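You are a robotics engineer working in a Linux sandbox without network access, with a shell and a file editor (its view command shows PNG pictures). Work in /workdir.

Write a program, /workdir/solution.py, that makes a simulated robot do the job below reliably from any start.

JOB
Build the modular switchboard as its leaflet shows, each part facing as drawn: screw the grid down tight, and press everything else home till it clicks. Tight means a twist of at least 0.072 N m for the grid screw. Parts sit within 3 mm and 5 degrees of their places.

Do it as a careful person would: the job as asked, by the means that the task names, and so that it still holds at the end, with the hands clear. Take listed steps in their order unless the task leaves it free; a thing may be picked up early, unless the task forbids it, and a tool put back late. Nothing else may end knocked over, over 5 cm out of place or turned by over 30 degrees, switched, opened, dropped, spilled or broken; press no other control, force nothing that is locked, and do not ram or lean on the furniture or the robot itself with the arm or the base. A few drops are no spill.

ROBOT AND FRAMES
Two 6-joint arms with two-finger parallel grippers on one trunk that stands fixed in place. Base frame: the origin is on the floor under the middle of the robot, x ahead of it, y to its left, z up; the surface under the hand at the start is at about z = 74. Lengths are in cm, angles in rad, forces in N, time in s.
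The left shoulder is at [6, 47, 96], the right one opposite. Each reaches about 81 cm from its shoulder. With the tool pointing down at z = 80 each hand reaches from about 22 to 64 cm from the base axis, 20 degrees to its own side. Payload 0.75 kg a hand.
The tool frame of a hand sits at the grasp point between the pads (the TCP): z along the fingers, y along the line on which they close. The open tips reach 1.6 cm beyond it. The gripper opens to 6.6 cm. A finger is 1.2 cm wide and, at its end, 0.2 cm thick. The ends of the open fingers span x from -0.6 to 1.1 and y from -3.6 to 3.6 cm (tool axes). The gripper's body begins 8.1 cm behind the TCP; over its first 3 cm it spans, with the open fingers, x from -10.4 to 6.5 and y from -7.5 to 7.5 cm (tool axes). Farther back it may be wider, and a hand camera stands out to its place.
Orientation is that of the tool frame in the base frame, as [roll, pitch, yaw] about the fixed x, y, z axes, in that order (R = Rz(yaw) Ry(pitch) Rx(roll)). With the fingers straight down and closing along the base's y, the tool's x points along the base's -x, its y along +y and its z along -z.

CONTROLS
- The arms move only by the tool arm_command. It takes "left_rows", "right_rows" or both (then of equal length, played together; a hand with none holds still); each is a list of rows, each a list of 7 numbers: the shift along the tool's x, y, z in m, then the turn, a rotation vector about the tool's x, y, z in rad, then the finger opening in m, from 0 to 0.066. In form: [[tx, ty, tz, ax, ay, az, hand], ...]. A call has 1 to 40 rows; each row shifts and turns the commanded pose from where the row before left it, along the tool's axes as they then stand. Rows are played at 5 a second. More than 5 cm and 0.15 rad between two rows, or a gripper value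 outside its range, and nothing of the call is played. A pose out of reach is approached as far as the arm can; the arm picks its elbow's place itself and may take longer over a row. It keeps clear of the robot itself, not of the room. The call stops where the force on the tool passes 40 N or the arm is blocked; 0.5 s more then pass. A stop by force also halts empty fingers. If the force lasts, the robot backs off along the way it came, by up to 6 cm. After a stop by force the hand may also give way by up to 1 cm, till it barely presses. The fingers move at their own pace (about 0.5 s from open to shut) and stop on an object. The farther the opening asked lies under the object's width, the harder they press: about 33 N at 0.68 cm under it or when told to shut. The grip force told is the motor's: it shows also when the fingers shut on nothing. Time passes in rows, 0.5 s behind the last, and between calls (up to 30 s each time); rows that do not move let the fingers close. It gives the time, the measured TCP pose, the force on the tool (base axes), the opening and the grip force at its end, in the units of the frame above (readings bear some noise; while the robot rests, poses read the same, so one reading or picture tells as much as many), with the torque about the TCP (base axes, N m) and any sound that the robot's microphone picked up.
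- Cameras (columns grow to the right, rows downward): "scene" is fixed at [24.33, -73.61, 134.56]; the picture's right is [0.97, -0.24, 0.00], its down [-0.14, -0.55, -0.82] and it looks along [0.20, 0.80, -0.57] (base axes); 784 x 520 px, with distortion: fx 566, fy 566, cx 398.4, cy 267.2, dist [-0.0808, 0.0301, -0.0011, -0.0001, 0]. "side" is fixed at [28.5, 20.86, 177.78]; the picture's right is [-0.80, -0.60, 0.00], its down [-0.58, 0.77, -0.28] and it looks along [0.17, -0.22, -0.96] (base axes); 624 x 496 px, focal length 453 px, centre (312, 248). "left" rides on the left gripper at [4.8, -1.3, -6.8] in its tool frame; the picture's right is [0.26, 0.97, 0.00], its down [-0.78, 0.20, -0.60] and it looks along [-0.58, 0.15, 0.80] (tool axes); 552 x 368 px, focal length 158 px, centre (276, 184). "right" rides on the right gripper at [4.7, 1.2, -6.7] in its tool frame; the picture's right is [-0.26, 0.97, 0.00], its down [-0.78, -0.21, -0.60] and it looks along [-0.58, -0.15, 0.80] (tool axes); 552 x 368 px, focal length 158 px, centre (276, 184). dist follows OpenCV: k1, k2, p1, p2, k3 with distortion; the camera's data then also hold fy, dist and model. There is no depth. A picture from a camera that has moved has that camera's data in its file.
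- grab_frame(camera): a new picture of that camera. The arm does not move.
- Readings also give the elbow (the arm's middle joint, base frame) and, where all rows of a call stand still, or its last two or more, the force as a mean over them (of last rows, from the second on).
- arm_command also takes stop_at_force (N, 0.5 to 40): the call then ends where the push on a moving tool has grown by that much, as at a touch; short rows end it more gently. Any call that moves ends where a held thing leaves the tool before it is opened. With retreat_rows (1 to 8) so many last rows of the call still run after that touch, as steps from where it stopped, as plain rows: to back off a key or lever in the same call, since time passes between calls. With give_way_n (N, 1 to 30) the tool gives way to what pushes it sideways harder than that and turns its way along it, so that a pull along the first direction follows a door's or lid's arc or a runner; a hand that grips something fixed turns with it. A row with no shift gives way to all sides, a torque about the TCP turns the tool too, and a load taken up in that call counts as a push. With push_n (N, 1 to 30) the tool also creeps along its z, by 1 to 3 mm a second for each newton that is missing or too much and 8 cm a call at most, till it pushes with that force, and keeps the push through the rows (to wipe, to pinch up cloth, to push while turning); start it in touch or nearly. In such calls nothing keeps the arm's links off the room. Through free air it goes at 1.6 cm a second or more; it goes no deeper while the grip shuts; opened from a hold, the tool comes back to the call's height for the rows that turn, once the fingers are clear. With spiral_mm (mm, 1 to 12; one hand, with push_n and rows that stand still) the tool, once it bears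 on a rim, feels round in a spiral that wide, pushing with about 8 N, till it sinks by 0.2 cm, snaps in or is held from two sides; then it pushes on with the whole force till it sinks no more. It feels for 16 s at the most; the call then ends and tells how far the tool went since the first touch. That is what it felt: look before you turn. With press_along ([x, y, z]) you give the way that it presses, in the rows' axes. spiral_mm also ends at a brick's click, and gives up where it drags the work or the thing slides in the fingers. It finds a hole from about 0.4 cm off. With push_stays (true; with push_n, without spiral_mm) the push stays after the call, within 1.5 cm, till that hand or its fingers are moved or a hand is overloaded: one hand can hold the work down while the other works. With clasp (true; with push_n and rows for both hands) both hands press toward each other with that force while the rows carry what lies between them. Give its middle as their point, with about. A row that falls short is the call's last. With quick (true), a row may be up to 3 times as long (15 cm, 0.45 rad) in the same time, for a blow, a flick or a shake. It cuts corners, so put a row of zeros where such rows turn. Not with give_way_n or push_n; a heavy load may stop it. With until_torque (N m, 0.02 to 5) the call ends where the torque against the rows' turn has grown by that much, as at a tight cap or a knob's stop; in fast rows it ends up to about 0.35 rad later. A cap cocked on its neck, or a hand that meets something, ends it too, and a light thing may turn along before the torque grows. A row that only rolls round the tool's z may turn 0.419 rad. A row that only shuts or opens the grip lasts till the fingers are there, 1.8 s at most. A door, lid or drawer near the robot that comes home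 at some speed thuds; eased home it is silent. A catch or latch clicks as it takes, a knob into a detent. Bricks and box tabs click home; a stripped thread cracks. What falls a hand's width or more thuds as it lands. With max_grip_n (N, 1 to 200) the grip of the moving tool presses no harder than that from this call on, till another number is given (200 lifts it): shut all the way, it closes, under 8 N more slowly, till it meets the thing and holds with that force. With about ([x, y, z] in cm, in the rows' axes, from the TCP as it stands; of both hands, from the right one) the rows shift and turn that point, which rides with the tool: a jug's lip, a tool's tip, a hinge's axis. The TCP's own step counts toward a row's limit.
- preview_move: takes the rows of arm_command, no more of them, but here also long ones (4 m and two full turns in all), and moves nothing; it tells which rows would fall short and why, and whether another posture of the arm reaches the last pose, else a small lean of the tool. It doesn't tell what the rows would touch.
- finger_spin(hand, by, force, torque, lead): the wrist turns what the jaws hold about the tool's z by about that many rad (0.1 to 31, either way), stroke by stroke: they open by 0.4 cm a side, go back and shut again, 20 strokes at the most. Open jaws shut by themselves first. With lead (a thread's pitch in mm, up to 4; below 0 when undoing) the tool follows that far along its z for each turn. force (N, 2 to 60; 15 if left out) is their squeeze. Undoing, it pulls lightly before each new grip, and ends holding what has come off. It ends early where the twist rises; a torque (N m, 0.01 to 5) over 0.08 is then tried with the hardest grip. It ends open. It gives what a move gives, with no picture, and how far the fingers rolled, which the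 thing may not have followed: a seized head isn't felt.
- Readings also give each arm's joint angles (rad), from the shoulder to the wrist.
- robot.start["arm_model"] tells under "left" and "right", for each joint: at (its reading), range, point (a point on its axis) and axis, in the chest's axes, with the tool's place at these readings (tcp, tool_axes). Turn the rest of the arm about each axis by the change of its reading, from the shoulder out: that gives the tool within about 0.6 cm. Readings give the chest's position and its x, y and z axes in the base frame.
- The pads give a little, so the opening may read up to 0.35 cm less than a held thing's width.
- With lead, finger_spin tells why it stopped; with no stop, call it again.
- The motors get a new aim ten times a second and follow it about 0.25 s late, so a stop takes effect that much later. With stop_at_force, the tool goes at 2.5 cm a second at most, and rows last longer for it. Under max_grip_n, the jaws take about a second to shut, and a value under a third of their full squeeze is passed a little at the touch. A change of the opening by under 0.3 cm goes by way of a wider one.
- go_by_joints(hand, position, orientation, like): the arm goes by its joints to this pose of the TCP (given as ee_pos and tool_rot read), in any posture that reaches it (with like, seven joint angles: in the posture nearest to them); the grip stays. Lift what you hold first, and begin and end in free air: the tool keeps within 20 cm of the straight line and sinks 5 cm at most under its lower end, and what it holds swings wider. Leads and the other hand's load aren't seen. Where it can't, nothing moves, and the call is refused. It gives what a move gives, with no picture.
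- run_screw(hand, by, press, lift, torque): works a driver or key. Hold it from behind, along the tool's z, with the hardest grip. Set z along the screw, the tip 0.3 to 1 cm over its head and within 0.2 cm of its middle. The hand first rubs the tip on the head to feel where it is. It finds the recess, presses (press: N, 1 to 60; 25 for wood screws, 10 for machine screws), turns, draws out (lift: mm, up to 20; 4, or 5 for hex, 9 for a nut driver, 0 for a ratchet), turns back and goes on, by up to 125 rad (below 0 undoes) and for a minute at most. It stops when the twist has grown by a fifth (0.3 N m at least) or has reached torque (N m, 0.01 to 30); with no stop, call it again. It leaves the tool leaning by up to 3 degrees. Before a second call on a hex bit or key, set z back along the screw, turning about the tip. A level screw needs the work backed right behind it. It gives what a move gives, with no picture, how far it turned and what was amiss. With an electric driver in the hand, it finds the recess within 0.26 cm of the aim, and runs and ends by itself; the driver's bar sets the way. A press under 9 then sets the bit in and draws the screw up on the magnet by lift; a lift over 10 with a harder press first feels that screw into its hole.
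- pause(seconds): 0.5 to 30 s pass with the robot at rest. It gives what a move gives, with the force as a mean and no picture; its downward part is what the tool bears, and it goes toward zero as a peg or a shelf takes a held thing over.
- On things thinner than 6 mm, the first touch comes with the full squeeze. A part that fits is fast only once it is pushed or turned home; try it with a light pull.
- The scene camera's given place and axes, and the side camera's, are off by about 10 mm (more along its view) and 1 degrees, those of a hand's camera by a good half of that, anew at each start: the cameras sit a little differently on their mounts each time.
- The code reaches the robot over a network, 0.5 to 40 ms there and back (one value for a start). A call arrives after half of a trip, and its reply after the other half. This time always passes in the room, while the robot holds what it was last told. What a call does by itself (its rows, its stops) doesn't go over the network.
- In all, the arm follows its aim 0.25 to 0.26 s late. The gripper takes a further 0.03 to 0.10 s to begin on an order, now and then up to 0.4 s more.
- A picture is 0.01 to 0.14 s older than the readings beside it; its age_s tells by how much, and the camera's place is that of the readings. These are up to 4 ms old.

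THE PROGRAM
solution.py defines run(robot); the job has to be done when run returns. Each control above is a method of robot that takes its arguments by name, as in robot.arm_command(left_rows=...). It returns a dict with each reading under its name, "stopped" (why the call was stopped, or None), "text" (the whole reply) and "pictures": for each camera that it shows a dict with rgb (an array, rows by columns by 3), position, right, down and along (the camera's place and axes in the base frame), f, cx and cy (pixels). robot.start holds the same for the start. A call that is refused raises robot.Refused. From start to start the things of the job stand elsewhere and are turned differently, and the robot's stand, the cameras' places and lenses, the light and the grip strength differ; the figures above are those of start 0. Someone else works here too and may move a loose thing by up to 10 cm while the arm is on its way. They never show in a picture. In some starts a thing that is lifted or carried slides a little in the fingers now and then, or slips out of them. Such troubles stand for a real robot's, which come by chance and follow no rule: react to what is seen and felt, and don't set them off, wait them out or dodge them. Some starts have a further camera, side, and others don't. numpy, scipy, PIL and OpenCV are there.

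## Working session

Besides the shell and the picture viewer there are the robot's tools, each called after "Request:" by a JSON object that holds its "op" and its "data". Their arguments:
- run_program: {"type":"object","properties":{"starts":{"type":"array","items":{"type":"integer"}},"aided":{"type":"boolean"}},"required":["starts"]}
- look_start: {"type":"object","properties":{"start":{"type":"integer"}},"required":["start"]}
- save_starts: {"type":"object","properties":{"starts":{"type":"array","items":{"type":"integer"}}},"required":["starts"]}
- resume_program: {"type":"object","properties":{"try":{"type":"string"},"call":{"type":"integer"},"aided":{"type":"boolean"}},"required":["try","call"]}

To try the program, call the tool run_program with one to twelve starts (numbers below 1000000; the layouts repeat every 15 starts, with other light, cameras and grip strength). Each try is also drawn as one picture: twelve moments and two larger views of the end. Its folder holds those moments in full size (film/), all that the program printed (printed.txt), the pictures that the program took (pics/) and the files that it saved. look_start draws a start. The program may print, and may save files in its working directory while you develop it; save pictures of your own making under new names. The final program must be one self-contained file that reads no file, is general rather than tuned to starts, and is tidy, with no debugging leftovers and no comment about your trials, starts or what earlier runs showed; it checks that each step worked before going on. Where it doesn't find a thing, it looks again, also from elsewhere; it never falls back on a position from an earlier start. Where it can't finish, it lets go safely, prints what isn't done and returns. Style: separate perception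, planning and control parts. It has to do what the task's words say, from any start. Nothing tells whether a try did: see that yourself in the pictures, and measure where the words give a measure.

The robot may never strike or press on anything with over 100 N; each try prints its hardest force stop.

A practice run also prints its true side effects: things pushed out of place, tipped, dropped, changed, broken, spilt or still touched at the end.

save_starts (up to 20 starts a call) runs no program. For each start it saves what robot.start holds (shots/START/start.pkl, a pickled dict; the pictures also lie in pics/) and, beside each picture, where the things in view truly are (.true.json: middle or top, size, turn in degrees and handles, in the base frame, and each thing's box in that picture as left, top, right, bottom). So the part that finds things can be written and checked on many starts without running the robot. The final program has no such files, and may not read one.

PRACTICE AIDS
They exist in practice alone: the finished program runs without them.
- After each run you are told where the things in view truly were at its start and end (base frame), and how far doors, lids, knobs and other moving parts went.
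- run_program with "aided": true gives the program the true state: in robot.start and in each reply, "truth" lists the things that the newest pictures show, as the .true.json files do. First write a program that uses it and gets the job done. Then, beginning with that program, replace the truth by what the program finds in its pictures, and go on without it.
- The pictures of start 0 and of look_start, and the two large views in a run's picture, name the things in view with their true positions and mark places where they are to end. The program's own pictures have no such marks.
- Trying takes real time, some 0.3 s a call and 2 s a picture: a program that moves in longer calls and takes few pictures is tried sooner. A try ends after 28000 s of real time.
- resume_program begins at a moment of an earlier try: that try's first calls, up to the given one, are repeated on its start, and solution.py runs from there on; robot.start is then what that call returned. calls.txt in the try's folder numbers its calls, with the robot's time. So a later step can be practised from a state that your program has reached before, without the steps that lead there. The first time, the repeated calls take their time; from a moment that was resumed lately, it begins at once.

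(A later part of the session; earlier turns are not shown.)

```bash
cd /workdir && head -c 29000 src/f_job.py
```

```text
TIGHT = 0.072 + 0.008  # in N m: the twist that the job asks for, and the wrist's own friction
SEATED = 0.04  # a screw that takes more twist than this bears on the grid
SCREW_OPENING = 1.4  # any wider, and a finger would meet the box's wall


class Workplace:
    """Knows the things on the bench, and moves the hand cameras to find them."""

    LOW_AREAS = [((MAT_X[0], MAT_Y[0]), (MAT_X[1], MAT_Y[1]), 0), ((TABLE_FRONT, -42), (MAT_X[0], 42), TABLE_Z),
                 ((15, -33), (16.5, -28), HOLDER_FLOOR)]
    RACK_AREAS = [((MAT_X[0], 14), (MAT_X[1], MAT_Y[1]), RACK_TOP)]

    def __init__(self, robot):
        self.sounds = []
        self.arms = [Arm(robot, side, self.sounds) for side in ("left", "right")]
        self.arm = None  # the one that is over the bench
        self.box, self.bench, self.fittings = Thing(BOX), Thing(BENCH), Thing(FITTINGS)
        self.loose, self.built = [], []

    def parts(self, without=None):
        return [part for part in (*self.loose, *self.built) if part is not without]

    def things(self, without=None):
        stand = Thing(STAND, (self.arm or self.arms[0]).calibration.base)
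        return [self.box, self.bench, self.fittings, Thing(ROOM), stand, *self.parts(without)]

    def travel(self, goal):
        self.arm.travel(goal, [*self.things(), Thing(CLUTTER)])

    def use(self, arm):
        """Makes this arm the working one; the other goes out of its way."""
        if self.arm not in (None, arm):
            self.travel(self.arm.rest)
        self.arm = arm
        return arm

    def look(self, learn=False):
        """A picture whose camera is placed by the box and the bench, as far as it shows them."""
        picture, calibration = self.arm.picture(), self.arm.calibration
        doubt = calibration.doubt(picture.joints)
        blur = picture.focal * np.sqrt(np.trace(doubt[:3, :3]) / picture.eye[2] ** 2 + np.trace(doubt[3:, 3:]))
        reaches = [reach for reach in (14, 9, 6, 4) if reach < 3 * blur] + [3, 2]
        fit = locate_camera([(picture, [self.box, self.bench])], doubt, reaches, self.parts())
        say('look', self.arm.side, blur, fit.found, fit.sought, dd(difference(fit.pose, picture.camera)))  #dbg
        if fit.found > 40 and fit.share > 0.6:
            picture.camera = fit.pose
            if learn:
                calibration.learn_view(picture.joints, fit.pose, fit.information)
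        return picture

    def calibrate(self, arm):
        """Learns how the camera sits on the hand, where the box stands, and how the joints' readings err."""
        calibration, outward = self.use(arm).calibration, np.sign(arm.linkage.shoulder[1])
        for y, pitch in ((38, 0.9), (30, 1.0), (44, 0.8)):
            arm.go(calibration.base @ shift(35, outward * y, 112) @ turn(-pitch * Y) @ FINGERS_DOWN)
            pictures = []
            for opening in (0.8, 3.5, WIDEST):
                arm.grip(opening, 4)
                pictures.append(arm.picture())
            fit = find_mount(pictures)
            say('mount', fit.found, fit.sought, dd(difference(fit.pose, calibration.given_mount)))  #dbg
            if fit.share > 0.8:
                break
        else:
            raise Failure("the camera does not show its fingers")
        calibration.learn_mount(fit.pose, fit.information)
        for x, y in ((38, 6), (35, -4), (40, 16), (33, 6)):
            arm.go(within_reach(arm, calibration.base @ shift(x, y, 99) @ turn(-outward * 0.3 * X) @ FINGERS_DOWN))
            picture = arm.picture()
            fit = find_box(picture)
            say('box', fit.found, fit.sought)  #dbg
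            if fit.found > 120 and fit.share > 0.8:
                break
        else:
            raise Failure("the wall box is not to be seen")
        calibration.learn_view(picture.joints, fit.pose, fit.information)
        for x, y, distance, step in ((0, 0, 24, 0.7), (0, 0, 22, 0.9), (0, 0, 20, 1.2), (0, 0, 18, 1.5), (0, 0, 17, 2),
                                     (-4, 10, 20, 2), (0, 0, 16, 2), (-5, 18, 20, 2), (0, 0, 16, 2), (0, 0, 16, 2)):
            tools = viewpoints(arm, [x, outward * y, BOX_TOP], distance, [*self.things(), Thing(CLUTTER)])[::3]
            joints = calibration.joints(tools)
            near = length(joints - arm.q) < step
            if near.any():
                self.travel(tools[near][np.argmax([np.linalg.det(calibration.doubt(q)) for q in joints[near]])])
                yield self.look(learn=True)

    def view(self, target, distance, learn=False, sight=None):
        """Takes a picture of the target, if either arm can: from above, or along the line of sight either way."""
        for arm in sorted(self.arms, key=lambda arm: arm is not self.arm):
            tools = viewpoints(arm, target, distance, [*self.things(), Thing(CLUTTER)])
            if len(tools):
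                rays = unit(target - (tools @ arm.calibration.mount)[:, :3, 3])
                askew = length(tools[:, :2, 2]) if sight is None else 2 * abs(abs(rays @ sight) - 0.75)
                self.use(arm)
                self.travel(tools[np.argmin(length(arm.calibration.joints(tools) - arm.q) + 4 * askew)])
                return [self.look(learn)]
        return []

    def survey(self, missing):
        """Calibrates both arms and finds the parts."""
        for arm in self.arms:
            arm.go(shift(z=4) @ arm.tool)
            arm.go(arm.rest)
        pictures = []
        for arm, ys in zip(self.arms, ((8, 21, 33), (-3, -15, -25, -35))):
            pictures += list(self.calibrate(arm))[3:]
            for row, y in enumerate(ys):
                for x in ((-10, 2, 14) if y < -10 else (-8, 12))[::(-1) ** row]:
                    pictures += self.view([x, y, 2], 19, learn=True)
        self.discover(pictures, missing())
        for x, y in ((13, -10), (12, -34), (2, -19), (-9, -13), (-9, -31), (3, -37), (14, -21), (-12, -2)):
            if missing():
                pictures += self.view([x, y, 2], 15)
                self.discover(pictures, missing(), np.array([x, y]))

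    def discover(self, pictures, kinds, around=None, fallen=False):
        """Adds the parts of these kinds that the pictures show, anywhere or within 14 cm of a point."""
        for big in (True, False):
            areas = self.LOW_AREAS[:1] + self.RACK_AREAS if big else self.LOW_AREAS
            if fallen:
                tops = {round(apply(t.pose, t.shape.high)[2], 1) for t in self.parts() if t.kind.plate}
                areas = areas + [((-12, -12), (20, 40), z) for z in tops]
                areas += [((-BOX_X, -BOX_Y), (BOX_X, BOX_Y), z) for z in (FLOOR, LEDGE_TOP, BOX_TOP, MODULE_FOOT + CAP_TOP)]
            if around is not None:
                areas = [(np.maximum(low, around[:2] - 14), np.minimum(high, around[:2] + 14), z) for low, high, z in areas]
            areas = [area for area in areas if np.less(area[0], area[1]).all()]
            for tipped in (False, True)[:1 + (fallen and not big)]:
                wanted = [kind for kind in kinds if kind.plate == big]
                for part in find_parts(pictures, wanted, areas, [self.box, self.bench, self.fittings, *self.parts()], tipped):
                    say('found', part.kind.name, pp(part.pose), part.mark, part.evidence)  #dbg
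                    self.loose.append(part)
                    kinds = list(kinds)
                    kinds.remove(part.kind)

    def search(self, kind, missing, near):
        """Looks over the bench, first near the given point, till a part of this kind is found."""
        for distance, offset in ((17, 0), (14, 4), (21, -3)):
            targets = lattice(np.array([-10, 2, 13]) + offset / 2, np.arange(-36, 37, 9) + offset, [2])
            targets[:, 2] += 3 * (abs(targets[:, :2]) < [BOX_X, BOX_Y]).all(1)
            pictures = []
            for count, target in enumerate(sorted(targets, key=lambda target: length(target[:2] - near[:2]))):
                self.arm.opening = WIDEST
                pictures += self.view(target, distance)
                if count and pictures:
                    self.discover(pictures, missing(), target, fallen=True)
                if any(part.kind is kind for part in self.loose):
                    return
        raise Failure(f"the {kind.name} is nowhere to be seen")

    def confirm(self, part, picture):
        """Updates a loose part from a close picture; forgets it if it is not there any more."""
        others = [self.box, *self.parts(part)]
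        snap('confirm', self, part)  #dbg
        mark, seen = examine([picture], part.kind, part.pose, others)
        say('confirm', part.kind.name, mark, *([dd(difference(seen.pose, part.pose)), seen.evidence] if seen else []))  #dbg
        if mark < SURE:
            self.loose.remove(part)
            raise Failure(f"the {part.kind.name} is not where it was")
        if part.kind.rocker:
            seen.evidence += part.evidence * np.sign(seen.pose[:3, 0] @ part.pose[:3, 0])
            seen.pose = seen.pose @ turn(np.pi * (seen.evidence < 0) * Z)
        part.pose, part.evidence = seen.pose, abs(seen.evidence)

    def inspect(self, part):
        """Looks at a rocker switch from its sides, which tells best which way it faces."""
        part.inspected = True
        for distance in (14, 12.5, 16):
            for picture in self.view(apply(part.pose, CAP_TOP * Z), distance, sight=part.pose[:3, 1]):
                self.confirm(part, picture)
            if part.evidence > 8:
                return

    def sight_box(self, without=None):
        """A picture placed by the box and what is built into it, and the work frame as the arm has to take it."""
        picture, load = self.arm.picture(), self.arm.load
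        expected, others = picture.camera, list(self.loose)
        snap('box', self, without)  #dbg
        if load:
            self.check_hold(picture)
        about_box = lever(picture.eye)
        doubt = self.arm.calibration.doubt(picture.joints) + about_box @ spread(0.15, 0.15, 0, 0, 0, 0.01) @ about_box.T
        things = [self.box, *(part for part in self.built if part is not without)]
        for reaches in ((7, 5, 3), (2, 2)):
            held = [Thing(load.shape, picture.tool @ load.pose)] if load else []
            fit = locate_camera([(picture, things)], doubt, reaches, others + held + [without] * (without is not None))
            picture.camera = fit.pose
        self.fit = fit  #dbg
        if fit.found < 40 or fit.share < 0.5:
            raise Failure("the box does not show clearly")
        return picture, expected @ inverse(picture.camera)

    def check_hold(self, picture):
        """Updates how the working hand holds its load."""
        load = self.arm.load
        snap('hold', self)  #dbg
        fit, hold = locate_held(picture, load.shape, self.arm.holds)
        self.hold = fit, difference(fit.pose, load.pose)  #dbg
        if self.arm.width < 0.25 or fit.share < 0.45:
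            say('hold', self.arm.width, fit.found, fit.sought)  #dbg
            raise Failure(f"the {load.kind.name} does not sit in the fingers")
        load.pose, self.arm.holds = fit.pose, [hold]


class Builder(Workplace):
    """Takes the parts, puts them into their seats and makes them fast."""

    def __init__(self, robot):
        super().__init__(robot)
        self.seats = leaflet()
        self.last_seen = np.array([0.0, -25.0])  # where to begin looking for a missing part

    @property
    def grid(self):
        return next((part for part in self.built if part.kind is GRID), None)

    def place_of(self, seat):
        """The seat's pose; all that comes after the grid follows the grid's play in the box."""
        if self.grid is None or seat.kind is GRID:
            return seat.pose
        return shift(*self.grid.pose[:2, 3]) @ turn(yaw_of(self.grid.pose) * Z) @ seat.pose

    def missing(self):
        kinds = [seat.kind for seat in self.seats if seat.part is None]
        for part in self.loose:
            kinds.remove(part.kind)
        return kinds

    def sight_seat(self, seat):
        """The seat's pose as the working arm has to take it."""
        picture, frame = self.sight_box(seat.part)
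        if seat.kind is SCREW:
            self.grid.pose = locate([picture], self.grid, spread(0.1, 0.1, *[1e-3] * 3, 0.01), (3, 2), [self.box]).pose
        return frame @ self.place_of(seat)

    def lift(self, height):
        self.arm.go(within_reach(self.arm, shift(z=height) @ self.arm.tool), 0.25)

    def take(self, part, carry):
        """Comes down over the part, looking at it on the way, and closes the fingers on it."""
        arm, planned = self.use(carry.arm), part.pose
        self.last_seen = planned[:2, 3]
        arm.opening = min(carry.opening + FINGER_GAP, WIDEST)
        self.travel(within_reach(arm, shift(z=max(2.4, 5 - apply(planned @ carry.take, PAD)[2])) @ planned @ carry.take))
        arm.opening = carry.opening
        for rise in (1.6, 0):
            self.confirm(part, arm.picture())
            if part.kind.symmetry == ROUND:
                part.pose = part.pose @ turn(yaw_of(inverse(part.pose) @ planned) * Z)
            change = difference(part.pose, planned)
            if length(change[:3]) > 1 or length(change[3:]) > 0.3:
                raise Failure(f"the {part.kind.name} lies otherwise than it seemed")
            goal = within_reach(arm, shift(z=rise) @ part.pose @ carry.take) if rise else part.pose @ carry.take
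            arm.go(goal, 0.2)
            arm.settle(goal)
        say('at', dd(difference(arm.tool, goal)), arm.force)  #dbg
        arm.grip(0, 5, max_grip_n=200)
        if not carry.width - 0.5 < arm.width < carry.opening - FINGER_GAP + 0.25:
            say('width', arm.width)  #dbg
            arm.grip(carry.opening)
            self.lift(2.5)
            raise Failure(f"the fingers missed the {part.kind.name}")
        self.loose.remove(part)
        slip = apply(inverse(arm.tool) @ goal, PAD) - PAD
        arm.load, part.pose = part, shift(slip[0], 0, slip[2]) @ carry.held
        self.lift(1.6)
        unturned = difference(inverse(carry.take), carry.held)
        arm.holds = [nudged(part.pose, share * unturned) for share in np.linspace(0, 1, int(length(unturned[3:]) / 0.12) + 1)]
        self.check_hold(arm.picture())
        say('held', self.hold[0].found, self.hold[0].sought, dd(self.hold[1]), 'w', arm.width)  #dbg

    def let_go(self, pose):
        """Opens the fingers round the load, which then has this pose, and draws them off upwards."""
        arm, part = self.arm, self.arm.load
        for gap in (1.1, 0.8, 0.6, 0.45):
            if clearance(hand_points(arm.width + gap, arm.calibration.mount), shift(z=0.3) @ arm.tool, self.things()) > 0.05:
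                break
        arm.grip(arm.width + gap, 4)
        arm.load, part.pose = None, pose
        self.lift(2.5)
        return part

    def set_down(self, place):
        """Stands the load on the mat."""
        arm = self.arm
        self.travel(within_reach(arm, shift(z=1) @ place @ inverse(arm.load.pose)))
        self.check_hold(arm.picture())
        for rise in (0.3, -0.1):
            arm.go(shift(z=rise) @ place @ inverse(arm.load.pose), 0.1)
            arm.settle(shift(z=rise) @ place @ inverse(arm.load.pose), learn=rise > 0)
        say('set down', dd(difference(arm.tool @ arm.load.pose, place)), arm.force)  #dbg
        self.loose.append(self.let_go(place))

    def align(self, seat, twist, rise, tolerance, tries):
        """Brings the load over its seat by sight. Gives the seat's pose as the arm has to take it."""
        arm, radius = self.arm, length(seat.kind.shape.high[:2])
        for left in reversed(range(tries)):
            target = self.sight_seat(seat) @ twist
            if seat.kind.symmetry == ROUND:
                arm.load.pose = arm.load.pose @ turn(yaw_of(inverse(arm.tool @ arm.load.pose) @ target) * Z)
            tool = shift(z=rise) @ target @ inverse(arm.load.pose)
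            if np.isinf(strain(arm, tool)):
                tool = within_reach(arm, tool, arm.load.pose[:3, 3])
            goal = tool @ arm.load.pose
            if np.isinf(strain(arm, tool)) or tilt_of(goal) * radius > 0.3 + rise - seat.entry:
                raise Failure(f"the {seat.kind.name} has turned in the fingers")

            def miss():
                step = difference(arm.tool @ arm.load.pose, goal)
                return max(abs(step[:2]).max() + 0.7 * radius * abs(step[5]), abs(step[2]) / 4, length(step[3:5]) * min(radius, 2))

            say('align', rise, miss(), dd(difference(arm.tool @ arm.load.pose, goal)), 'box', self.fit.found, self.fit.sought, pp(target), 'hold', self.hold[0].found, self.hold[0].sought, dd(self.hold[1]))  #dbg
            if miss() < tolerance:
                break
            for _ in range(4):
                arm.settle(tool)
                if miss() < 0.8 * tolerance:
                    break
        return target

    def lower(self, target, rise, pace):
        """Lowers the load to this height over the target. Gives the height that it has got to."""
        arm = self.arm
        arm.go(shift(z=rise) @ target @ inverse(arm.load.pose), pace)
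        say('lower', rise, dd(difference(arm.tool @ arm.load.pose, target)), arm.force)  #dbg
        return self.height_over(target)

    def height_over(self, target):
        return (self.arm.tool @ self.arm.load.pose)[2, 3] - target[2, 3]

    def insert(self, seat, goal):
        """Sets the load into its seat, feeling for the way in where it comes down on the rim."""
        arm, twist = self.arm, turn(yaw_of(inverse(self.place_of(seat)) @ goal) * Z)
        is_module = seat.pose[2, 3] == MODULE_FOOT
        clear = seat.entry + (2.0 if is_module else 1.0)
        self.travel(within_reach(arm, shift(z=clear) @ self.place_of(seat) @ twist @ inverse(arm.load.pose)))
        self.align(seat, twist, clear, 0.15, 3)
        inside = seat.entry - min(0.35, 0.6 * (seat.entry - seat.release))
        for _ in range(3):
            target = self.align(seat, twist, seat.entry + 0.42, 0.05, 4)
            if self.lower(target, max(seat.entry - 0.7, seat.release - 0.1), 0.06) > inside:
                arm.push(5, 3, spiral_mm=3)
                say('spiral', dd(difference(arm.tool @ arm.load.pose, target)), arm.force)  #dbg
                target = shift(*difference(arm.tool @ arm.load.pose, target)[:2]) @ target
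            if self.height_over(target) < inside:
                break
            self.lift(0.5)
        else:
            raise Failure(f"the {seat.kind.name} does not go into its seat")
        if is_module:
            target = shift(y=-0.08) @ target  # keeps its cap off the neighbour's
        self.lower(target, seat.release - 0.05, 0.1)
        if seat.force and seat.kind is not COVER and "snap" not in self.sounds:
            arm.push(seat.force, 6)
            say('push', dd(difference(arm.tool @ arm.load.pose, target)), arm.force)  #dbg
        seat.part = self.let_go(self.place_of(seat) @ shift(z=seat.release * (seat.kind is SCREW)) @ twist)
        self.built.append(seat.part)

    def bring(self, seat):
        """Fetches a part for the seat; it changes hands or grasps on the mat where one grasp cannot do it."""
        for _ in range(10):
            if not any(part.kind is seat.kind for part in self.loose):
                self.search(seat.kind, self.missing, self.last_seen)
            parts = [part for part in self.loose if part.kind is seat.kind]
            part, carry = plan_carry(self.arms, parts, shift(z=seat.release) @ self.place_of(seat), self.things(), self.loose)
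            if part.kind.rocker and part.evidence < 8 and not part.inspected:
                self.inspect(part)
                continue
            say('PLAN', part.kind.name, pp(part.pose), carry.arm.side, carry.cost, carry.final or pp(carry.goal), 'tool', pp(part.pose @ carry.take @ FINGERS_DOWN), pp(carry.goal @ inverse(carry.held) @ FINGERS_DOWN))  #dbg
            self.take(part, carry)
            if carry.final:
                self.sounds.clear()
                return self.insert(seat, carry.goal)
            self.set_down(carry.goal)
        raise Failure(f"the {seat.kind.name} cannot be brought to its seat")

    def offset_of(self, seat):
        """How far the part is seen to be off its seat. One that is not in it at all counts as loose again."""
        picture, _ = self.sight_box(seat.part)
        part, others = seat.part, [self.box, *self.parts(seat.part)]
        home = shift(z=seat.pose[2, 3] - part.pose[2, 3]) @ part.pose
        fits = [locate([picture], Thing(part.shape, shift(z=rise) @ home), spread(0.08, 0.08, 0.3, 0.02, 0.02, 0.02),
                       (5, 3, 2), others) for rise in np.arange(0, seat.entry + 0.2, 0.45)]
        fit = max(fits, key=lambda fit: fit.share + 0.1 * (fit is fits[0]))
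        say('offset', [(f.found, f.sought) for f in fits], dd(difference(fit.pose, home)))  #dbg
        if fit.share < 0.4:
            self.unseat(seat, None)
        if seat.kind is GRID and fit.pose[2, 3] < home[2, 3] + 0.2:
            part.pose = shift(*fit.pose[:2, 3], home[2, 3]) @ turn(yaw_of(fit.pose) * Z)
        return fit.pose, difference(fit.pose, home)

    def unseat(self, seat, pose):
        part, seat.part = seat.part, None
        self.built.remove(part)
        self.last_seen = seat.pose[:2, 3]
        if pose is not None:
            part.pose = pose
            self.loose.append(part)
        raise Failure(f"the {seat.kind.name} does not sit in its place")

    def press(self, part, force, along=0.0):
        """Presses on the middle of a part with both fingertips."""
        top = apply(part.pose, part.kind.patches[0][2] * Z) + along * Y
        arm, arm.opening, tool = plan_press(self.arms, part, top, self.things(part))
        self.use(arm)
        self.travel(within_reach(arm, shift(z=2) @ tool))
        tool = self.sight_box(part)[1] @ tool
        arm.go(shift(z=0.9) @ tool, 0.2)
        arm.settle(shift(z=0.9) @ tool)
        arm.go(shift(z=0.1) @ tool, 0.1)
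        arm.push(force, 10)
        say('press', force, dd(difference(arm.tool, tool)), arm.force)  #dbg
        self.lift(2.5)

    def snap_home(self, seat):
        for factor in (1, 1.7, 2.5):
            if "snap" in self.sounds:
                break
            pose, offset = self.offset_of(seat)
            if offset[2] > seat.entry - 0.15 or factor > 1 and offset[2] > 0.6:
                self.unseat(seat, pose)
            self.press(seat.part, factor * seat.force)
        pose, offset = self.offset_of(seat)
        if "snap" not in self.sounds and length(offset[:3]) > 0.25:
            self.unseat(seat, pose)

    def pinch(self, seat, grasp):
        """Closes the fingers on a screw's head, with their tips just clear of the grid."""
        arm = self.arm
        arm.settle(shift(z=1.1) @ self.sight_seat(seat) @ grasp)
        goal = self.sight_seat(seat) @ grasp
        for _ in range(5):
            arm.settle(goal, learn=False)
            if length(difference(arm.tool, goal)[:3] * [1, 1, 2]) < 0.12:
                break
        self.d = difference(arm.tool, goal)  #dbg
        arm.grip(0)
        if not 0.55 < arm.width < 1.1:
            arm.grip(SCREW_OPENING)
            self.lift(2.5)
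            raise Failure("the fingers missed the screw's head")

    def tighten(self, seat):
        """Runs the screw down in long strokes, then works it tight in short steps till their twist is enough."""
        place = self.place_of(seat)
        arm, start = plan_turning(self.arms, [*place[:2, 3], GRID_TOP + 0.13])
        grasp = inverse(place) @ start @ shift(-0.15)
        self.use(arm).opening = SCREW_OPENING
        self.travel(within_reach(arm, shift(z=1.5) @ place @ grasp))
        twists, resists, tight = [], False, False
        for stroke in range(36):
            self.pinch(seat, grasp)
            before, readings = arm.q[5], []
            if resists:
                while len(readings) < 8 and not arm.stopped:
                    arm.roll(0.29, 0.1)
                    readings.append(arm.twist)
                resists = np.sum(readings) / 8 > SEATED or bool(twists)
                twists += [np.sum(readings) / 8] * resists
            else:
                arm.roll(STROKE, until_torque=SEATED + 0.01)
                resists = bool(arm.stopped) or stroke > 7
            say('stroke', self.d[:3], abs(arm.q[5] - before), bool(arm.stopped), 'w', arm.width, arm.force[2], np.round(np.array(readings or [arm.twist]) * 100).astype(int), np.sum(readings) / .08)  #dbg
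            arm.grip(SCREW_OPENING)
            self.lift(1.3)
            tight = len(twists) > 2 and np.mean(sorted(twists)[-2:]) > TIGHT
            if tight:
                break
            arm.roll(-abs(arm.q[5] - before))
        self.lift(1.0)
        arm.grip(3)
        if self.offset_of(seat)[1][2] > 0.25 or not tight:
            raise Failure("the screw does not pull the grid down tight")
        print(f"A grid screw took a twist of {np.mean(sorted(twists)[-2:]):.3f} N m.")
        seat.part.pose = self.place_of(seat)

    def fasten(self, seat):
        if seat.kind is SCREW:
            self.arm.grip(3)
            self.offset_of(seat)
            self.tighten(seat)
        elif seat.force:
            self.snap_home(seat)
        else:
            pose, offset = self.offset_of(seat)
            if offset[2] > 0.2:
                self.unseat(seat, pose)

    def recover(self):
        """Frees the working hand after a step has failed."""
        arm = self.arm
        if arm.load and arm.width < 0.25:
            arm.load, self.last_seen = None, arm.tool[:2, 3]
        if arm.load:
            self.set_down(plan_set_down(arm, self.things()))

    def install(self, seat):
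        for left in reversed(range(8)):
            try:
                self.recover()
                if seat.part is None:
                    self.bring(seat)
                self.fasten(seat)
                seat.done = True
                return
            except Failure as failure:
                say('FAILURE', failure)  #dbg
                if not left:
                    raise

    def build(self):
        if not self.built and not self.loose:  #dbg
            self.survey(self.missing)  #dbg
        self.survey(self.missing)  #final
        for seat in self.seats:
            if seat.done or skipped(self, seat): continue  #dbg
            checkpoint(self, seat)  #dbg
            self.install(seat)
        self.use(None)


def run(robot):
    builder = Builder(robot)  #final
    builder = restored(robot) or Builder(robot)  #dbg
    try:
        builder.build()
    except Failure as failure:
        print(f"Stopped because {failure}. Not done: " + ", ".join(s.kind.name for s in builder.seats if not s.done))
```

```bash
cd /workdir && cat dev/harness.py dev/build.py dev/ed.py dev/S.py dev/sum.sh dev/show.py; ls runs | tail -12
```

```text
import pickle as _pk, time as _time, traceback as _tb, json as _json, glob as _glob, os as _os
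np.set_printoptions(precision=2,suppress=True,linewidth=220)
_LOG=[];_SAY=[None];OPT={}
def say(*a):
    if a and isinstance(a[0],str) and a[0]=='FAILURE':
        OPT['fails']=OPT.get('fails',99)-1
        if OPT['fails']<0: say('LAST FAILURE',a[1]);raise SystemError('too many failures')
    a=[round(float(x),2) if isinstance(x,(float,np.floating)) else x for x in a]
    s=' '.join(' '.join(map(str,a)).replace('[ ','[').split())
    if _SAY[0] is None: print(f'[{len(_LOG)}]',s)
    elif _SAY[0]:
        with open(_SAY[0],'a') as f: print(f'[{len(_LOG)}]',s,file=f)
def pp(T): return 'None' if T is None else f'{T[:3,3]} y{np.degrees(yaw_of(T)):.1f} t{np.degrees(tilt_of(T)):.1f}'
def dd(d): return '<'+' '.join(f'{v*100:.0f}' for v in d[:3])+'|'+' '.join(f'{v:.1f}' for v in np.degrees(d[3:]))+'>'
def report(arm,tag,goal=None):
    r=arm.reply
    extra=[l.replace('; the commanded pose is now the measured one','')[:130] for l in r['text'].split('\n') if not l.startswith(('left_','right_','chest','clock','truth','stops so')) and 'joints allow' not in l]
    if _SAY[0] and 'torque grew' not in str(extra): say(tag,'w',arm.width,*extra)
class Recorder:
    def __init__(s,robot): s.robot=robot;s.start=robot.start;s.Refused=robot.Refused;s.f=open('log.pkl','wb');_pk.dump(('start',{},dict(robot.start)),s.f);s.truth=robot.start.get('truth');s.last=robot.start;s.moved=0
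    def __getattr__(s,name):
        def call(**kw):
            try: r=getattr(s.robot,name)(**kw)
            except s.robot.Refused as e:
                _LOG.append(name);_pk.dump((name,kw,str(e)),s.f);say('REFUSED',name,str(e)[:150]);raise
            q=dict(r)
            if q.get('pictures'): q['pictures']={k:dict(v,rgb=cv2.imencode('.png',np.asarray(v['rgb'],np.uint8))[1]) for k,v in q['pictures'].items()}
            if r.get('truth'): s.truth=r['truth']
            _LOG.append(name);_pk.dump((name,kw,q),s.f);s.f.flush()
            if name!='grab_frame': s.last=r;s.moved=len(_LOG)
            if s.last['clock']>OPT.get('clock',1e9): raise SystemError('time is up')
            return r
        return call
class _P(_pk.Pickler):
    def persistent_id(s,o):
        if isinstance(o,Recorder): return 'robot'
        if isinstance(o,(Kind,Shape)):
            for k,v in globals().items():
                if v is o: return k
                if isinstance(v,Kind) and v.shape is o: return k+'.shape'
        if isinstance(o,type) and globals().get(o.__name__) is o and o is not Rotation: return o.__name__
    def reducer_override(s,o):
        if type(o) in (Builder,Arm,Linkage,Calibration,Thing,Part,Seat,Fit,Picture): return (object.__new__,(type(o),),o.__dict__)
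        return NotImplemented
class _Q(_P):
    def persistent_id(s,o):
        if isinstance(o,(Fit,Picture)) or any(o is x for x in s.drop): return 'none'
        return _P.persistent_id(s,o)
def snap(tag,J,x=None):
    if not _SAY[0] and 'snapfile' not in OPT: return
    import io;b=io.BytesIO();q=_Q(b);q.drop=[a.calibration.views for a in J.arms]+[a.reply for a in J.arms];q.dump((J,x))
    with open(OPT.get('snapfile','snaps.pkl'),'ab') as f: _pk.dump((J.arms[0].robot.__dict__.get('i',len(_LOG)),tag,b.getvalue()),f)
def load_state(f,robot):
    u=_pk.Unpickler(open(f,'rb'));u.persistent_load=lambda k:robot if k=='robot' else eval(k);return u.load()
def checkpoint(J,seat):
    i=J.seats.index(seat);say('SEAT',i,seat.kind.name,'call',J.arms[0].robot.moved,'t',J.arms[0].robot.last['clock'])
    with open(f'state{i}.pkl','wb') as f: _P(f).dump(J)
    if i>=OPT.get('until',99): raise SystemError('until')
def start_number(robot):
    for f in _glob.glob('/workdir/shots/*/pics/*scene.json'):
        if length(np.subtract(_json.load(open(f))['position'],robot.start['pictures']['scene']['position']))<.02: return int(f.split('/')[3])
def skipped(J,seat):
    if 'n' not in OPT: OPT['n']=start_number(J.arms[0].robot) if 'skip' in OPT else None
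    if J.seats.index(seat) in OPT.get('skip',{}).get(OPT['n'],()): return True
def restored(robot):
    if robot.start['clock']>1: return load_state('/workdir/runs/'+OPT['state'],robot)
_run=globals().get('run')
def run(robot):
    _SAY[0]='say.txt';t=_time.time();c=_time.process_time();R=Recorder(robot)
    try: globals().get('experiment',_run)(R)
    except SystemError as e: say(e)
    except Exception: say(_tb.format_exc());print(_tb.format_exc()[-400:])
    say('END clock',R.last['clock'],'real',_time.time()-t,'cpu',_time.process_time()-c,'MB',__import__('resource').getrusage(0).ru_maxrss//1000)
import sys,glob,re
def build(extra=None,final=False):
    parts=[open(f).read().rstrip('\n')+'\n' for f in sorted(glob.glob('/workdir/src/[a-z]_*.py'))]
    s='\n\n'.join(parts)
    if final: s=''.join(l.replace('  #final','') for l in s.splitlines(True) if '#dbg' not in l)
    else:
        s=''.join(l for l in s.splitlines(True) if '#final' not in l)
        s+='\n\n'+open('/workdir/dev/harness.py').read()
        for e in extra or []: s+='\n\n'+(f'OPT.update({e})' if '=' in e else open(e).read())
    return s
if __name__=='__main__':
    a=sys.argv[1:]
    s=build(final=True) if a==['final'] else build(a)
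    compile(s,'solution.py','exec');open('/workdir/solution.py','w').write(s);print(len(s.splitlines()),'lines')
import re
def sub(f,a,b):
    p='/workdir/src/'+{'a':'a_geometry','b':'b_models','c':'c_perception','d':'d_planning','e':'e_control','f':'f_job'}[f]+'.py';s=open(p).read()
    if '...' in a.split('\n'):
        x,y=a.split('\n...\n');assert s.count(x)==1,(s.count(x),x);i=s.index(x);j=s.index(y,i+len(x))+len(y);s=s[:i]+b+s[j:]
    else:
        assert s.count(a)==1,(s.count(a),a);s=s.replace(a,b)
    open(p,'w').write(s)
import sys,pickle,json,glob,time,linecache
sys.path.insert(0,'/workdir')
from dev.build import build
from dev.mont import mont
_src=build();open('/tmp/built.py','w').write(_src)
exec(compile(_src,'/tmp/built.py','exec'))
def readlog(run):
    f=open(glob.glob(f'/workdir/runs/{run}*/log.pkl')[0] if '_' not in run else f'/workdir/runs/{run}/log.pkl','rb');out=[]
    while True:
        try: n,kw,r=pickle.load(f)
        except EOFError: return out
        if n!='start' and isinstance(r,dict):
            for v in (r.get('pictures') or {}).values(): v['rgb']=cv2.imdecode(v['rgb'],1)
        out.append((n,kw,r))
def overlay(pic,things,others=(),sc=2,fingers=False):
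    im=cv2.resize(np.clip(pic.rgb,0,255).astype(np.uint8),None,fx=sc,fy=sc,interpolation=cv2.INTER_CUBIC)
    if fingers: cv2.drawContours(im,cv2.findContours(cv2.resize(pic.fingers.astype(np.uint8),None,fx=sc,fy=sc),cv2.RETR_LIST,1)[0],-1,(255,0,255),1)
    for t in things:
        for u in pic.project(edge_points(pic,t,[o for o in (*things,*others) if o is not t],4)[0]): cv2.circle(im,tuple(np.round(((u+.5)*sc-.5)*16).astype(int)),14,(0,255,255),-1,cv2.LINE_AA,4)
    return im
def P4(p,R):
    T=np.eye(4);T[:3,:3]=R;T[:3,3]=p;return T
exec(open('/workdir/dev/x_common.py').read())
class Stub:
    def __init__(s,st): s.start=st
def replay(run,n=None,cal=None):
    """pictures of a run with the calibration applied; each has .other (tool of the other arm), .truth, .call"""
    LG=readlog(run);cal=cal or (f'/workdir/runs/{run}/cal.pkl' if n is None else None)
    st=LG[0][2] if n is None else pickle.load(open(f'/workdir/shots/{n}/start.pkl','rb'));A={s:Arm(Stub(st),s,[]) for s in('left','right')};out=[]
    for a,c in zip(A.values(),pickle.load(open(cal or f'/workdir/dev/cal{n}.pkl','rb'))):
        c['linkage']=a.linkage;a.calibration.__dict__.update(c)
    for i,(name,kw,r) in enumerate(LG):
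        if isinstance(r,str): continue
        if name!='grab_frame':
            for a in A.values(): a.read(r)
        elif kw['camera'] in A:
            a=A[kw['camera']];a.robot.grab_frame=lambda camera:r
            p=a.picture();p.side=a.side;p.call=i;p.raw=r['pictures'][a.side]['rgb'];p.truth=r.get('truth');p.origin=origin(a);p.other=A['left' if a.side=='right' else 'right'].tool;out.append(p)
    return out
def fitdims(make,dims,groups,reaches=(3,2,2),sig=.15):
    """groups: list of [pictures,pose,cov,others]"""
    from scipy.optimize import least_squares
    keys=list(dims);x0=np.array([dims[k] for k in keys],float);x=x0.copy()
    for reach in reaches:
        O=[];sh=make(**dict(zip(keys,x)))
        for gi,g in enumerate(groups):
            for p in g[0]:
                t=Thing(sh,g[1]);pts,nr=edge_points(p,t,g[3],3)
                if not len(pts): continue
                px,st=nearest_edges(p,p.project(pts),nr,reach);eye=apply(inverse(g[1]),p.eye)
                E=sh.outline(eye);loc=apply(inverse(g[1]),pts);d=E[:,1]-E[:,0]
                fr=np.clip(((loc[:,None]-E[:,0])*d).sum(-1)/(d*d).sum(-1),0,1);idx=length(loc[:,None]-E[:,0]-fr[...,None]*d).argmin(1)
                m=st>6;O.append((gi,p,eye,idx[m],fr[np.arange(len(idx)),idx][m,None],px[m],nr[m]))
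        def res(v):
            sh=make(**dict(zip(keys,v[:len(keys)])));st=v[len(keys):].reshape(-1,6);o=[(v[:len(keys)]-x0)/sig*.3]
            for gi,p,eye,idx,fr,px,nr in O:
                E=sh.outline(eye);o.append(((p.project(apply(nudged(groups[gi][1],st[gi]),E[idx,0]*(1-fr)+E[idx,1]*fr))-px)*nr).sum(1))
            return np.concatenate(o+[s/np.sqrt(np.diag(g[2])) for s,g in zip(st,groups)])
        s=least_squares(res,np.r_[x,np.zeros(6*len(groups))],loss='cauchy',f_scale=.4,max_nfev=8);x=s.x[:len(keys)]
        for g,st in zip(groups,s.x[len(keys):].reshape(-1,6)): g[1]=nudged(g[1],st)
    print({k:round(float(v),2) for k,v in zip(keys,x)},np.median(abs(s.fun)).round(2))
    return make(**dict(zip(keys,x)))
def zoom(pic,things,centre,half=45,sc=4,others=(),gamma=1):
    u=pic.project(np.array(centre,float));M=np.array([[sc,0,(half-u[0])*sc],[0,sc,(half-u[1])*sc]])
    im=cv2.warpAffine(getattr(pic,'raw',None) if hasattr(pic,'raw') else np.clip(pic.rgb,0,255).astype(np.uint8),M,(int(2*half*sc),int(2*half*sc)),flags=cv2.INTER_CUBIC)
    if gamma!=1: im=(255*(im/255.)**gamma).astype(np.uint8)
    for t in things:
        for v in pic.project(edge_points(pic,t,[o for o in (*things,*others) if o is not t],3)[0]): cv2.circle(im,tuple(np.round((M@[*v,1])*16).astype(int)),14,(0,255,255),-1,cv2.LINE_AA,4)
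    return im
def set5(ks=range(6)):
    out=[]
    for d in pickle.load(open('/workdir/dev/set5.pkl','rb')):
        if d['k'] in ks:
            raw=cv2.imdecode(d['png'],1);p=Picture(dict(rgb=raw,f=157.9,cx=276,cy=184),None,d['w'],d['mount'],d['camera']);p.raw=raw;p.k=d['k'];p.truth=d['truth'];p.origin=d['origin'];out.append(p)
    return out
def all_true(n):
    seen=[]
    for f in sorted(glob.glob(f'/workdir/shots/{n}/pics/*.true.json')):
        for t in json.load(open(f))['things']:
            if not any(s['name']==t['name'] and length(np.subtract(s['centre'],t['centre']))<.5 for s in seen): seen.append(t)
    return seen
def views_of(P,kind,far=18):
    V=[]
    for p in P:
        if not p.truth: continue
        parts=true_parts(p.truth,p.origin)
        for t in parts:
            if t.kind is kind and t.tilt<3:
                e=apply(inverse(t.pose),p.eye)-[0,0,kind.shape.high[2]];c=apply(t.pose,kind.shape.surface())
                if length(e)<far and p.shows(c).all() and not p.blocked(c,[o for o in parts if o is not t]).mean()>.1: V.append((length(e),p,t,e,[o for o in parts if o is not t]))
    return sorted(V,key=lambda v:v[0])
def survey(n):
    D,seen,o=pickle.load(open(f'/workdir/dev/set{n}.pkl','rb'));out=[]
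    for d in D:
        raw=cv2.imdecode(d['png'],1);p=Picture(dict(rgb=raw,f=d['f'],cx=276,cy=184),d['joints'],d['w'],d['mount'],d['camera']);p.raw=raw;p.truth=seen;p.origin=o;p.side=d['side'];p.call=d['call'];p.n=n
        if p.eye[2]<37: out.append(p)
    return out,true_parts(seen,o)
SETS=(15,17,18,21,22,26,27,40)
def closeup(pic,centre,half=3.2,n=200,things=(),others=(),up=Z,gamma=1):
    a=unit(np.array(centre,float)-pic.eye);r=unit(np.cross(a,up+[1e-3,0,0]));d=np.cross(a,r);D=length(centre-pic.eye)
    g=lattice(*[np.linspace(-half,half,n)]*2);px=pic.project(centre+g[:,:1]*d+g[:,1:]*r).reshape(n,n,2).astype(np.float32)
    im=cv2.remap(pic.raw if hasattr(pic,'raw') else np.clip(pic.rgb,0,255).astype(np.uint8),px,None,cv2.INTER_CUBIC)
    if gamma!=1: im=(255*(im/255.)**gamma).astype(np.uint8)
    for t in things:
        q=edge_points(pic,t,[o for o in (*things,*others) if o is not t],2)[0]-pic.eye
        for v in (np.c_[q@r,q@d]/(q@a)[:,None]*D/half+1)*(n-1)/2: cv2.circle(im,tuple(np.round(v*16).astype(int)),10,(0,255,255),-1,cv2.LINE_AA,4)
    return im
def sheet(ims,cols,name='v/a.png'):
    ims=list(ims)+[0*ims[0]]*(-len(ims)%cols)
    cv2.imwrite('/workdir/'+name,np.vstack([np.hstack(ims[i:i+cols]) for i in range(0,len(ims),cols)])[...,::-1])
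def label(im,s):
    im=np.ascontiguousarray(im);cv2.putText(im,str(s),(2,11),0,.38,(0,0,0),3,cv2.LINE_AA);cv2.putText(im,str(s),(2,11),0,.38,(255,255,0),1,cv2.LINE_AA);return im
def fitted(n):
    out=[]
    for name,pose in pickle.load(open('/workdir/dev/fitted.pkl','rb'))[n]:
        k=kind_of(name);t=Thing(k.shape,pose);t.kind=k;t.name=name;out.append(t)
    return out
def all_views(kind,far=20,sets=SETS,cache={}):
    V=[]
    for n in sets:
        if n not in cache: cache[n]=survey(n)[0]
        parts=fitted(n)
        for t in parts:
            if t.kind is kind:
                o=[x for x in parts if x is not t]+[Thing(BOX)];c=apply(t.pose,kind.shape.surface());c=c[c[:,2]>c[:,2].max()-.2]
                for p in cache[n]:
                    e=apply(inverse(t.pose),p.eye)-[0,0,kind.shape.high[2]]
                    if length(e)<far and p.shows(c).all() and not p.blocked(c,o).mean()>.1: V.append((length(e),p,t,e,o))
    return sorted(V,key=lambda v:v[0])
def mosaic(P,z,xs=(-16,22),ys=(-43,42),c=.1):
    a,b=np.arange(xs[1],xs[0],-c),np.arange(ys[1],ys[0],-c);g=lattice(a,b,[z]).reshape(len(a),len(b),3);S=0;W=1e-30
    for p in P:
        w=p.shows(g)*((p.eye[2]-z)/length(g-p.eye))**30/length(g-p.eye)**4;S=S+w[...,None]*p.colours(p.project(g));W=W+w
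    im=np.ascontiguousarray(np.clip(S/W[...,None],0,255).astype(np.uint8))
    for x in range(-15,25,5):
        for y in range(-40,45,5): cv2.drawMarker(im,(int((ys[1]-y)/c),int((xs[1]-x)/c)),(0,255,255),0,5)
    return im
def builder(n):
    LG=readlog(f'025_start{n}');J=Builder(Stub(LG[0][2]))
    for a,c in zip(J.arms,pickle.load(open(f'/workdir/runs/025_start{n}/cal.pkl','rb'))): c['linkage']=a.linkage;a.calibration.__dict__.update(c)
    J.loose=[Part(t.kind,t.pose) for t in fitted(n)]+([Part(KNOB,shift(5.95,-14.3))] if n==15 else [])
    return J
import copy,io
class Done(Exception): pass
class Replayer(Recorder):
    class Refused(Exception): pass
    def __init__(s,LG,i): s.LG,s.i=LG,i;s.start=LG[0][2];s.truth=None;s.moved=0;s.last=LG[i][2]
    def __getattr__(s,name):
        def call(**kw):
            s.i+=1
            if s.i>=len(s.LG) or s.LG[s.i][0]!=name: raise Done(s.i)
            r=s.LG[s.i][2]
            if isinstance(r,str): raise s.Refused(r)
            if r.get('truth'): s.truth=r['truth']
            return r
        return call
def seat_calls(run):
    return {int(l.split()[2]):int(l[1:l.index(']')]) for l in open(f'/workdir/runs/{run}/say.txt') if ' SEAT ' in l}
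def snaps(run,tag=None,calls=None):
    """(call, tag, builder, picture, extra) as dumped by snap() in a run"""
    LG=readlog(run);f=open(f'/workdir/runs/{run}/snaps.pkl','rb')
    while True:
        try: i,t,blob=pickle.load(f)
        except EOFError: return
        if (tag and t!=tag) or (calls is not None and i not in calls): continue
        R=Replayer(LG,i-1);u=pickle.Unpickler(io.BytesIO(blob));u.persistent_load=lambda k:R if k=='robot' else None if k=='none' else eval(k);J,x=u.load()
        p=J.arm.picture();p.raw=LG[i][2]['pictures'][J.arm.side]['rgb'];p.truth=R.truth;p.origin=origin(J.arm);R.i-=1
        yield i,t,J,p,x
r=${1:-$(ls /workdir/runs | tail -1 | cut -c1-3)}
for d in /workdir/runs/${r}_*; do echo "== $(basename $d) $(grep SEAT $d/say.txt | awk '{printf "%s@%d ",$3,$NF}')"; grep -E "${2:-FAILURE|END|Error|heard: [^s]|left the|REFUSED|blocked}" $d/say.txt | cut -c1-${3:-170}; done
from dev.S import *
import dev.S as S;S._SAY[0]=''
ims=[];sc=1.0
for a in sys.argv[1:]:
    if ':' not in a: sc=float(a);continue
    run,c=a.split(':');done=set();cs=list(map(int,c.split(',')));got={}
    for i,t,J,p,x in snaps(run,None,cs):
        if i in done: continue
        done.add(i);L=J.arm.load
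        if t=='confirm':
            m,s=examine([p],x.kind,x.pose,[J.box,*J.parts(x)]);im=overlay(p,[s or x],[J.box,*J.parts(x)],sc);txt=f'{m:.2f} col {colour_miss([p],s or x,[]):.2f}'
        elif t=='hold':
            f=locate_held(p,L.shape,J.arm.holds)[0];im=overlay(p,[Thing(L.shape,p.tool@f.pose)],[],sc);txt=f'{f.found}/{f.sought}'
        else:
            try: q,_=J.sight_box(x)
            except Failure: q=p
            H=[Thing(L.shape,q.tool@L.pose)] if L else [];im=overlay(q,[J.box,*J.built]+H,[],sc);txt=f'{J.fit.found}/{J.fit.sought}' if J.fit else ''
        got[i]=label(im,f'{run} {i} {t} {txt}')
    LG=readlog(run)
    ims+=[got[i] if i in got else label(cv2.resize(list(LG[i][2]['pictures'].values())[0]['rgb'],None,fx=sc,fy=sc),i) for i in cs]
sheet(ims,min(len(ims),int(1660//ims[0].shape[1])))
033_start21
034_start21
035_start21
036_start21
037_start10
037_start11
037_start12
037_start2
037_start3
037_start4
037_start7
037_start8
```

```bash
cd /workdir && sh dev/sum.sh 037 "FAILURE|END" 110; grep -A40 "SEAT 15" runs/037_start2/say.txt | cut -c1-190
```

```text
== 037_start10 2@174 
[151] FAILURE the box does not show clearly
== 037_start11 0@174 1@257 2@410 3@445 
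[254] FAILURE the green earth bar is not where it was
[325] FAILURE the grid screw is not where it was
[462] END clock 638.5 real 812.71 cpu 62.23
== 037_start12 0@187 1@299 2@345 
[147] FAILURE the arm was stopped on its way
[235] FAILURE the module grid lies otherwise than it seemed
[238] FAILURE the module grid lies otherwise than it seemed
[244] LAST FAILURE the module grid lies otherwise than it seemed
[244] END clock 366.8 real 451.84 cpu 45.89
== 037_start2 2@179 5@232 6@304 7@351 8@416 9@476 10@512 11@558 12@595 13@663 14@704 15@739 
[652] FAILURE the cover plate does not go into its seat
== 037_start3 2@185 
[151] FAILURE the box does not show clearly
== 037_start4 2@188 
[151] FAILURE the box does not show clearly
== 037_start7 2@190 
[151] FAILURE the box does not show clearly
== 037_start8 2@177 
[151] FAILURE the box does not show clearly
[582] SEAT 15 cover plate call 581 t 739.8
[582] PLAN cover plate [11.6 27.03 2.24] y-0.0 t0.2 left 5.05 True tool [11.6 27.36 4.17] y90.0 t0.2 [-0.05 0.42 7.48] y90.0 t0.0
[585] confirm cover plate 1.09 <4 -5 6|-0.0 0.2 0.0> 0.0
[588] confirm cover plate 1.07 <-1 0 -1|0.0 0.0 -0.0> 0.0
[590] at <-6 -1 -2|0.2 0.1 0.1> [-4.4 1.1 0.8]
[593] held 148 148 <-3 -2 -1|0.2 0.2 0.1> w 1.94
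[596] align 1.9 0.33 <16 21 -21|0.1 -0.3 0.7> box 172 221 [-0.18 -0.09 5.13] y-0.7 t0.3 hold 146 148 <-1 -1 -0|-0.1 0.0 0.0>
[598] align 1.9 0.54 <-45 -5 10|-0.1 -0.2 -0.5> box 222 257 [0.21 -0.06 4.99] y-0.4 t0.5 hold 146 148 <0 0 0|0.0 -0.0 0.0>
[600] align 1.9 0.17 <13 -4 -2|0.1 0.8 0.2> box 171 239 [0.02 0.01 4.94] y-0.4 t0.1 hold 145 148 <-0 -0 -0|-0.0 0.0 -0.0>
[602] align 1.32 0.23 <19 8 24|0.3 0.2 -0.2> box 156 217 [-0.12 -0.03 5.12] y0.0 t0.1 hold 145 148 <0 0 0|0.0 -0.0 -0.0>
[604] align 1.32 0.19 <18 -3 23|-0.0 0.1 -0.0> box 166 216 [-0.32 0.01 5.02] y0.2 t0.1 hold 146 148 <-0 0 0|-0.0 0.0 -0.0>
[606] align 1.32 0.53 <-48 9 -20|0.1 0.1 0.3> box 217 226 [0.18 -0.07 5.09] y-0.2 t0.3 hold 146 148 <-0 0 0|0.0 0.0 -0.0>
[608] align 1.32 0.22 <17 -1 13|0.2 -0.5 0.3> box 148 201 [-0.01 -0.04 4.95] y-0.6 t0.2 hold 146 148 <0 -0 -0|-0.0 -0.0 0.0>
[613] lower 0.45 <4 2 101|-0.2 -0.3 0.1> [0.2 0.1 14.6]
[614] ! w 1.94 the left tool went since the first touch: [0.27, -0.17, -0.28] stopped in row 3 (left hand): it sank and bears again, or is held from two sides
[614] spiral <31 -18 76|0.1 -0.1 0.3> [-3.1 2.5 0.3]
[617] align 1.32 0.25 <10 -20 -22|-0.2 0.2 0.3> box 179 197 [0.24 -0.06 5.03] y-0.3 t0.1 hold 145 147 <0 1 -1|-0.0 0.5 -0.2>
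[622] align 1.32 0.22 <22 -2 -6|-0.2 0.2 -0.0> box 164 217 [-0.04 -0.02 5.08] y-0.2 t0.2 hold 145 146 <0 -0 0|-0.0 -0.0 0.0>
[624] align 1.32 0.13 <12 2 -11|0.2 0.2 -0.0> box 162 205 [-0.15 -0.03 5.07] y-0.0 t0.1 hold 146 146 <-0 0 0|-0.0 0.0 0.0>
[627] align 1.32 0.19 <18 -3 11|-0.0 -0.2 -0.1> box 144 191 [-0.29 -0.03 5.01] y0.0 t0.2 hold 146 146 <-0 0 -0|-0.0 -0.0 -0.0>
[629] lower 0.45 <-3 3 96|-0.1 0.0 0.2> [-4.1 5.9 10. ]
[630] spiral <-2 17 93|0.1 -0.1 -0.3> [-5.7 6.7 4.6]
[633] align 1.32 0.52 <-41 2 6|0.2 -0.2 0.6> box 220 239 [0.06 0.11 4.99] y-0.6 t0.4 hold 145 146 <0 0 -4|-0.1 -0.0 -0.1>
[637] align 1.32 0.14 <9 -1 4|-0.1 0.6 0.3> box 169 236 [-0.05 0.11 5.01] y-0.8 t0.0 hold 144 146 <-0 -0 -0|0.0 -0.0 0.0>
[642] align 1.32 0.13 <-5 -8 7|0.0 -0.8 -0.3> box 241 260 [0.08 0.12 4.99] y-0.6 t0.6 hold 144 146 <0 -0 -0|0.0 -0.0 0.0>
[647] align 1.32 0.19 <6 12 -4|-0.0 0.9 0.4> box 204 249 [0.02 0.11 5. ] y-0.7 t0.3 hold 144 146 <-0 0 0|0.0 -0.0 0.0>
[649] lower 0.45 <5 -8 76|-0.2 -0.1 -0.1> [0.6 -1.9 5.6]
[650] spiral <3 -32 74|0.2 -0.1 0.6> [3.8 -1.7 8.9]
[652] FAILURE the cover plate does not go into its seat
```

```bash
cd /workdir && python3 -m dev.show 1.5 037_start2:604,606 037_start3:151 037_start8:151
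```

```text
(no output)
```

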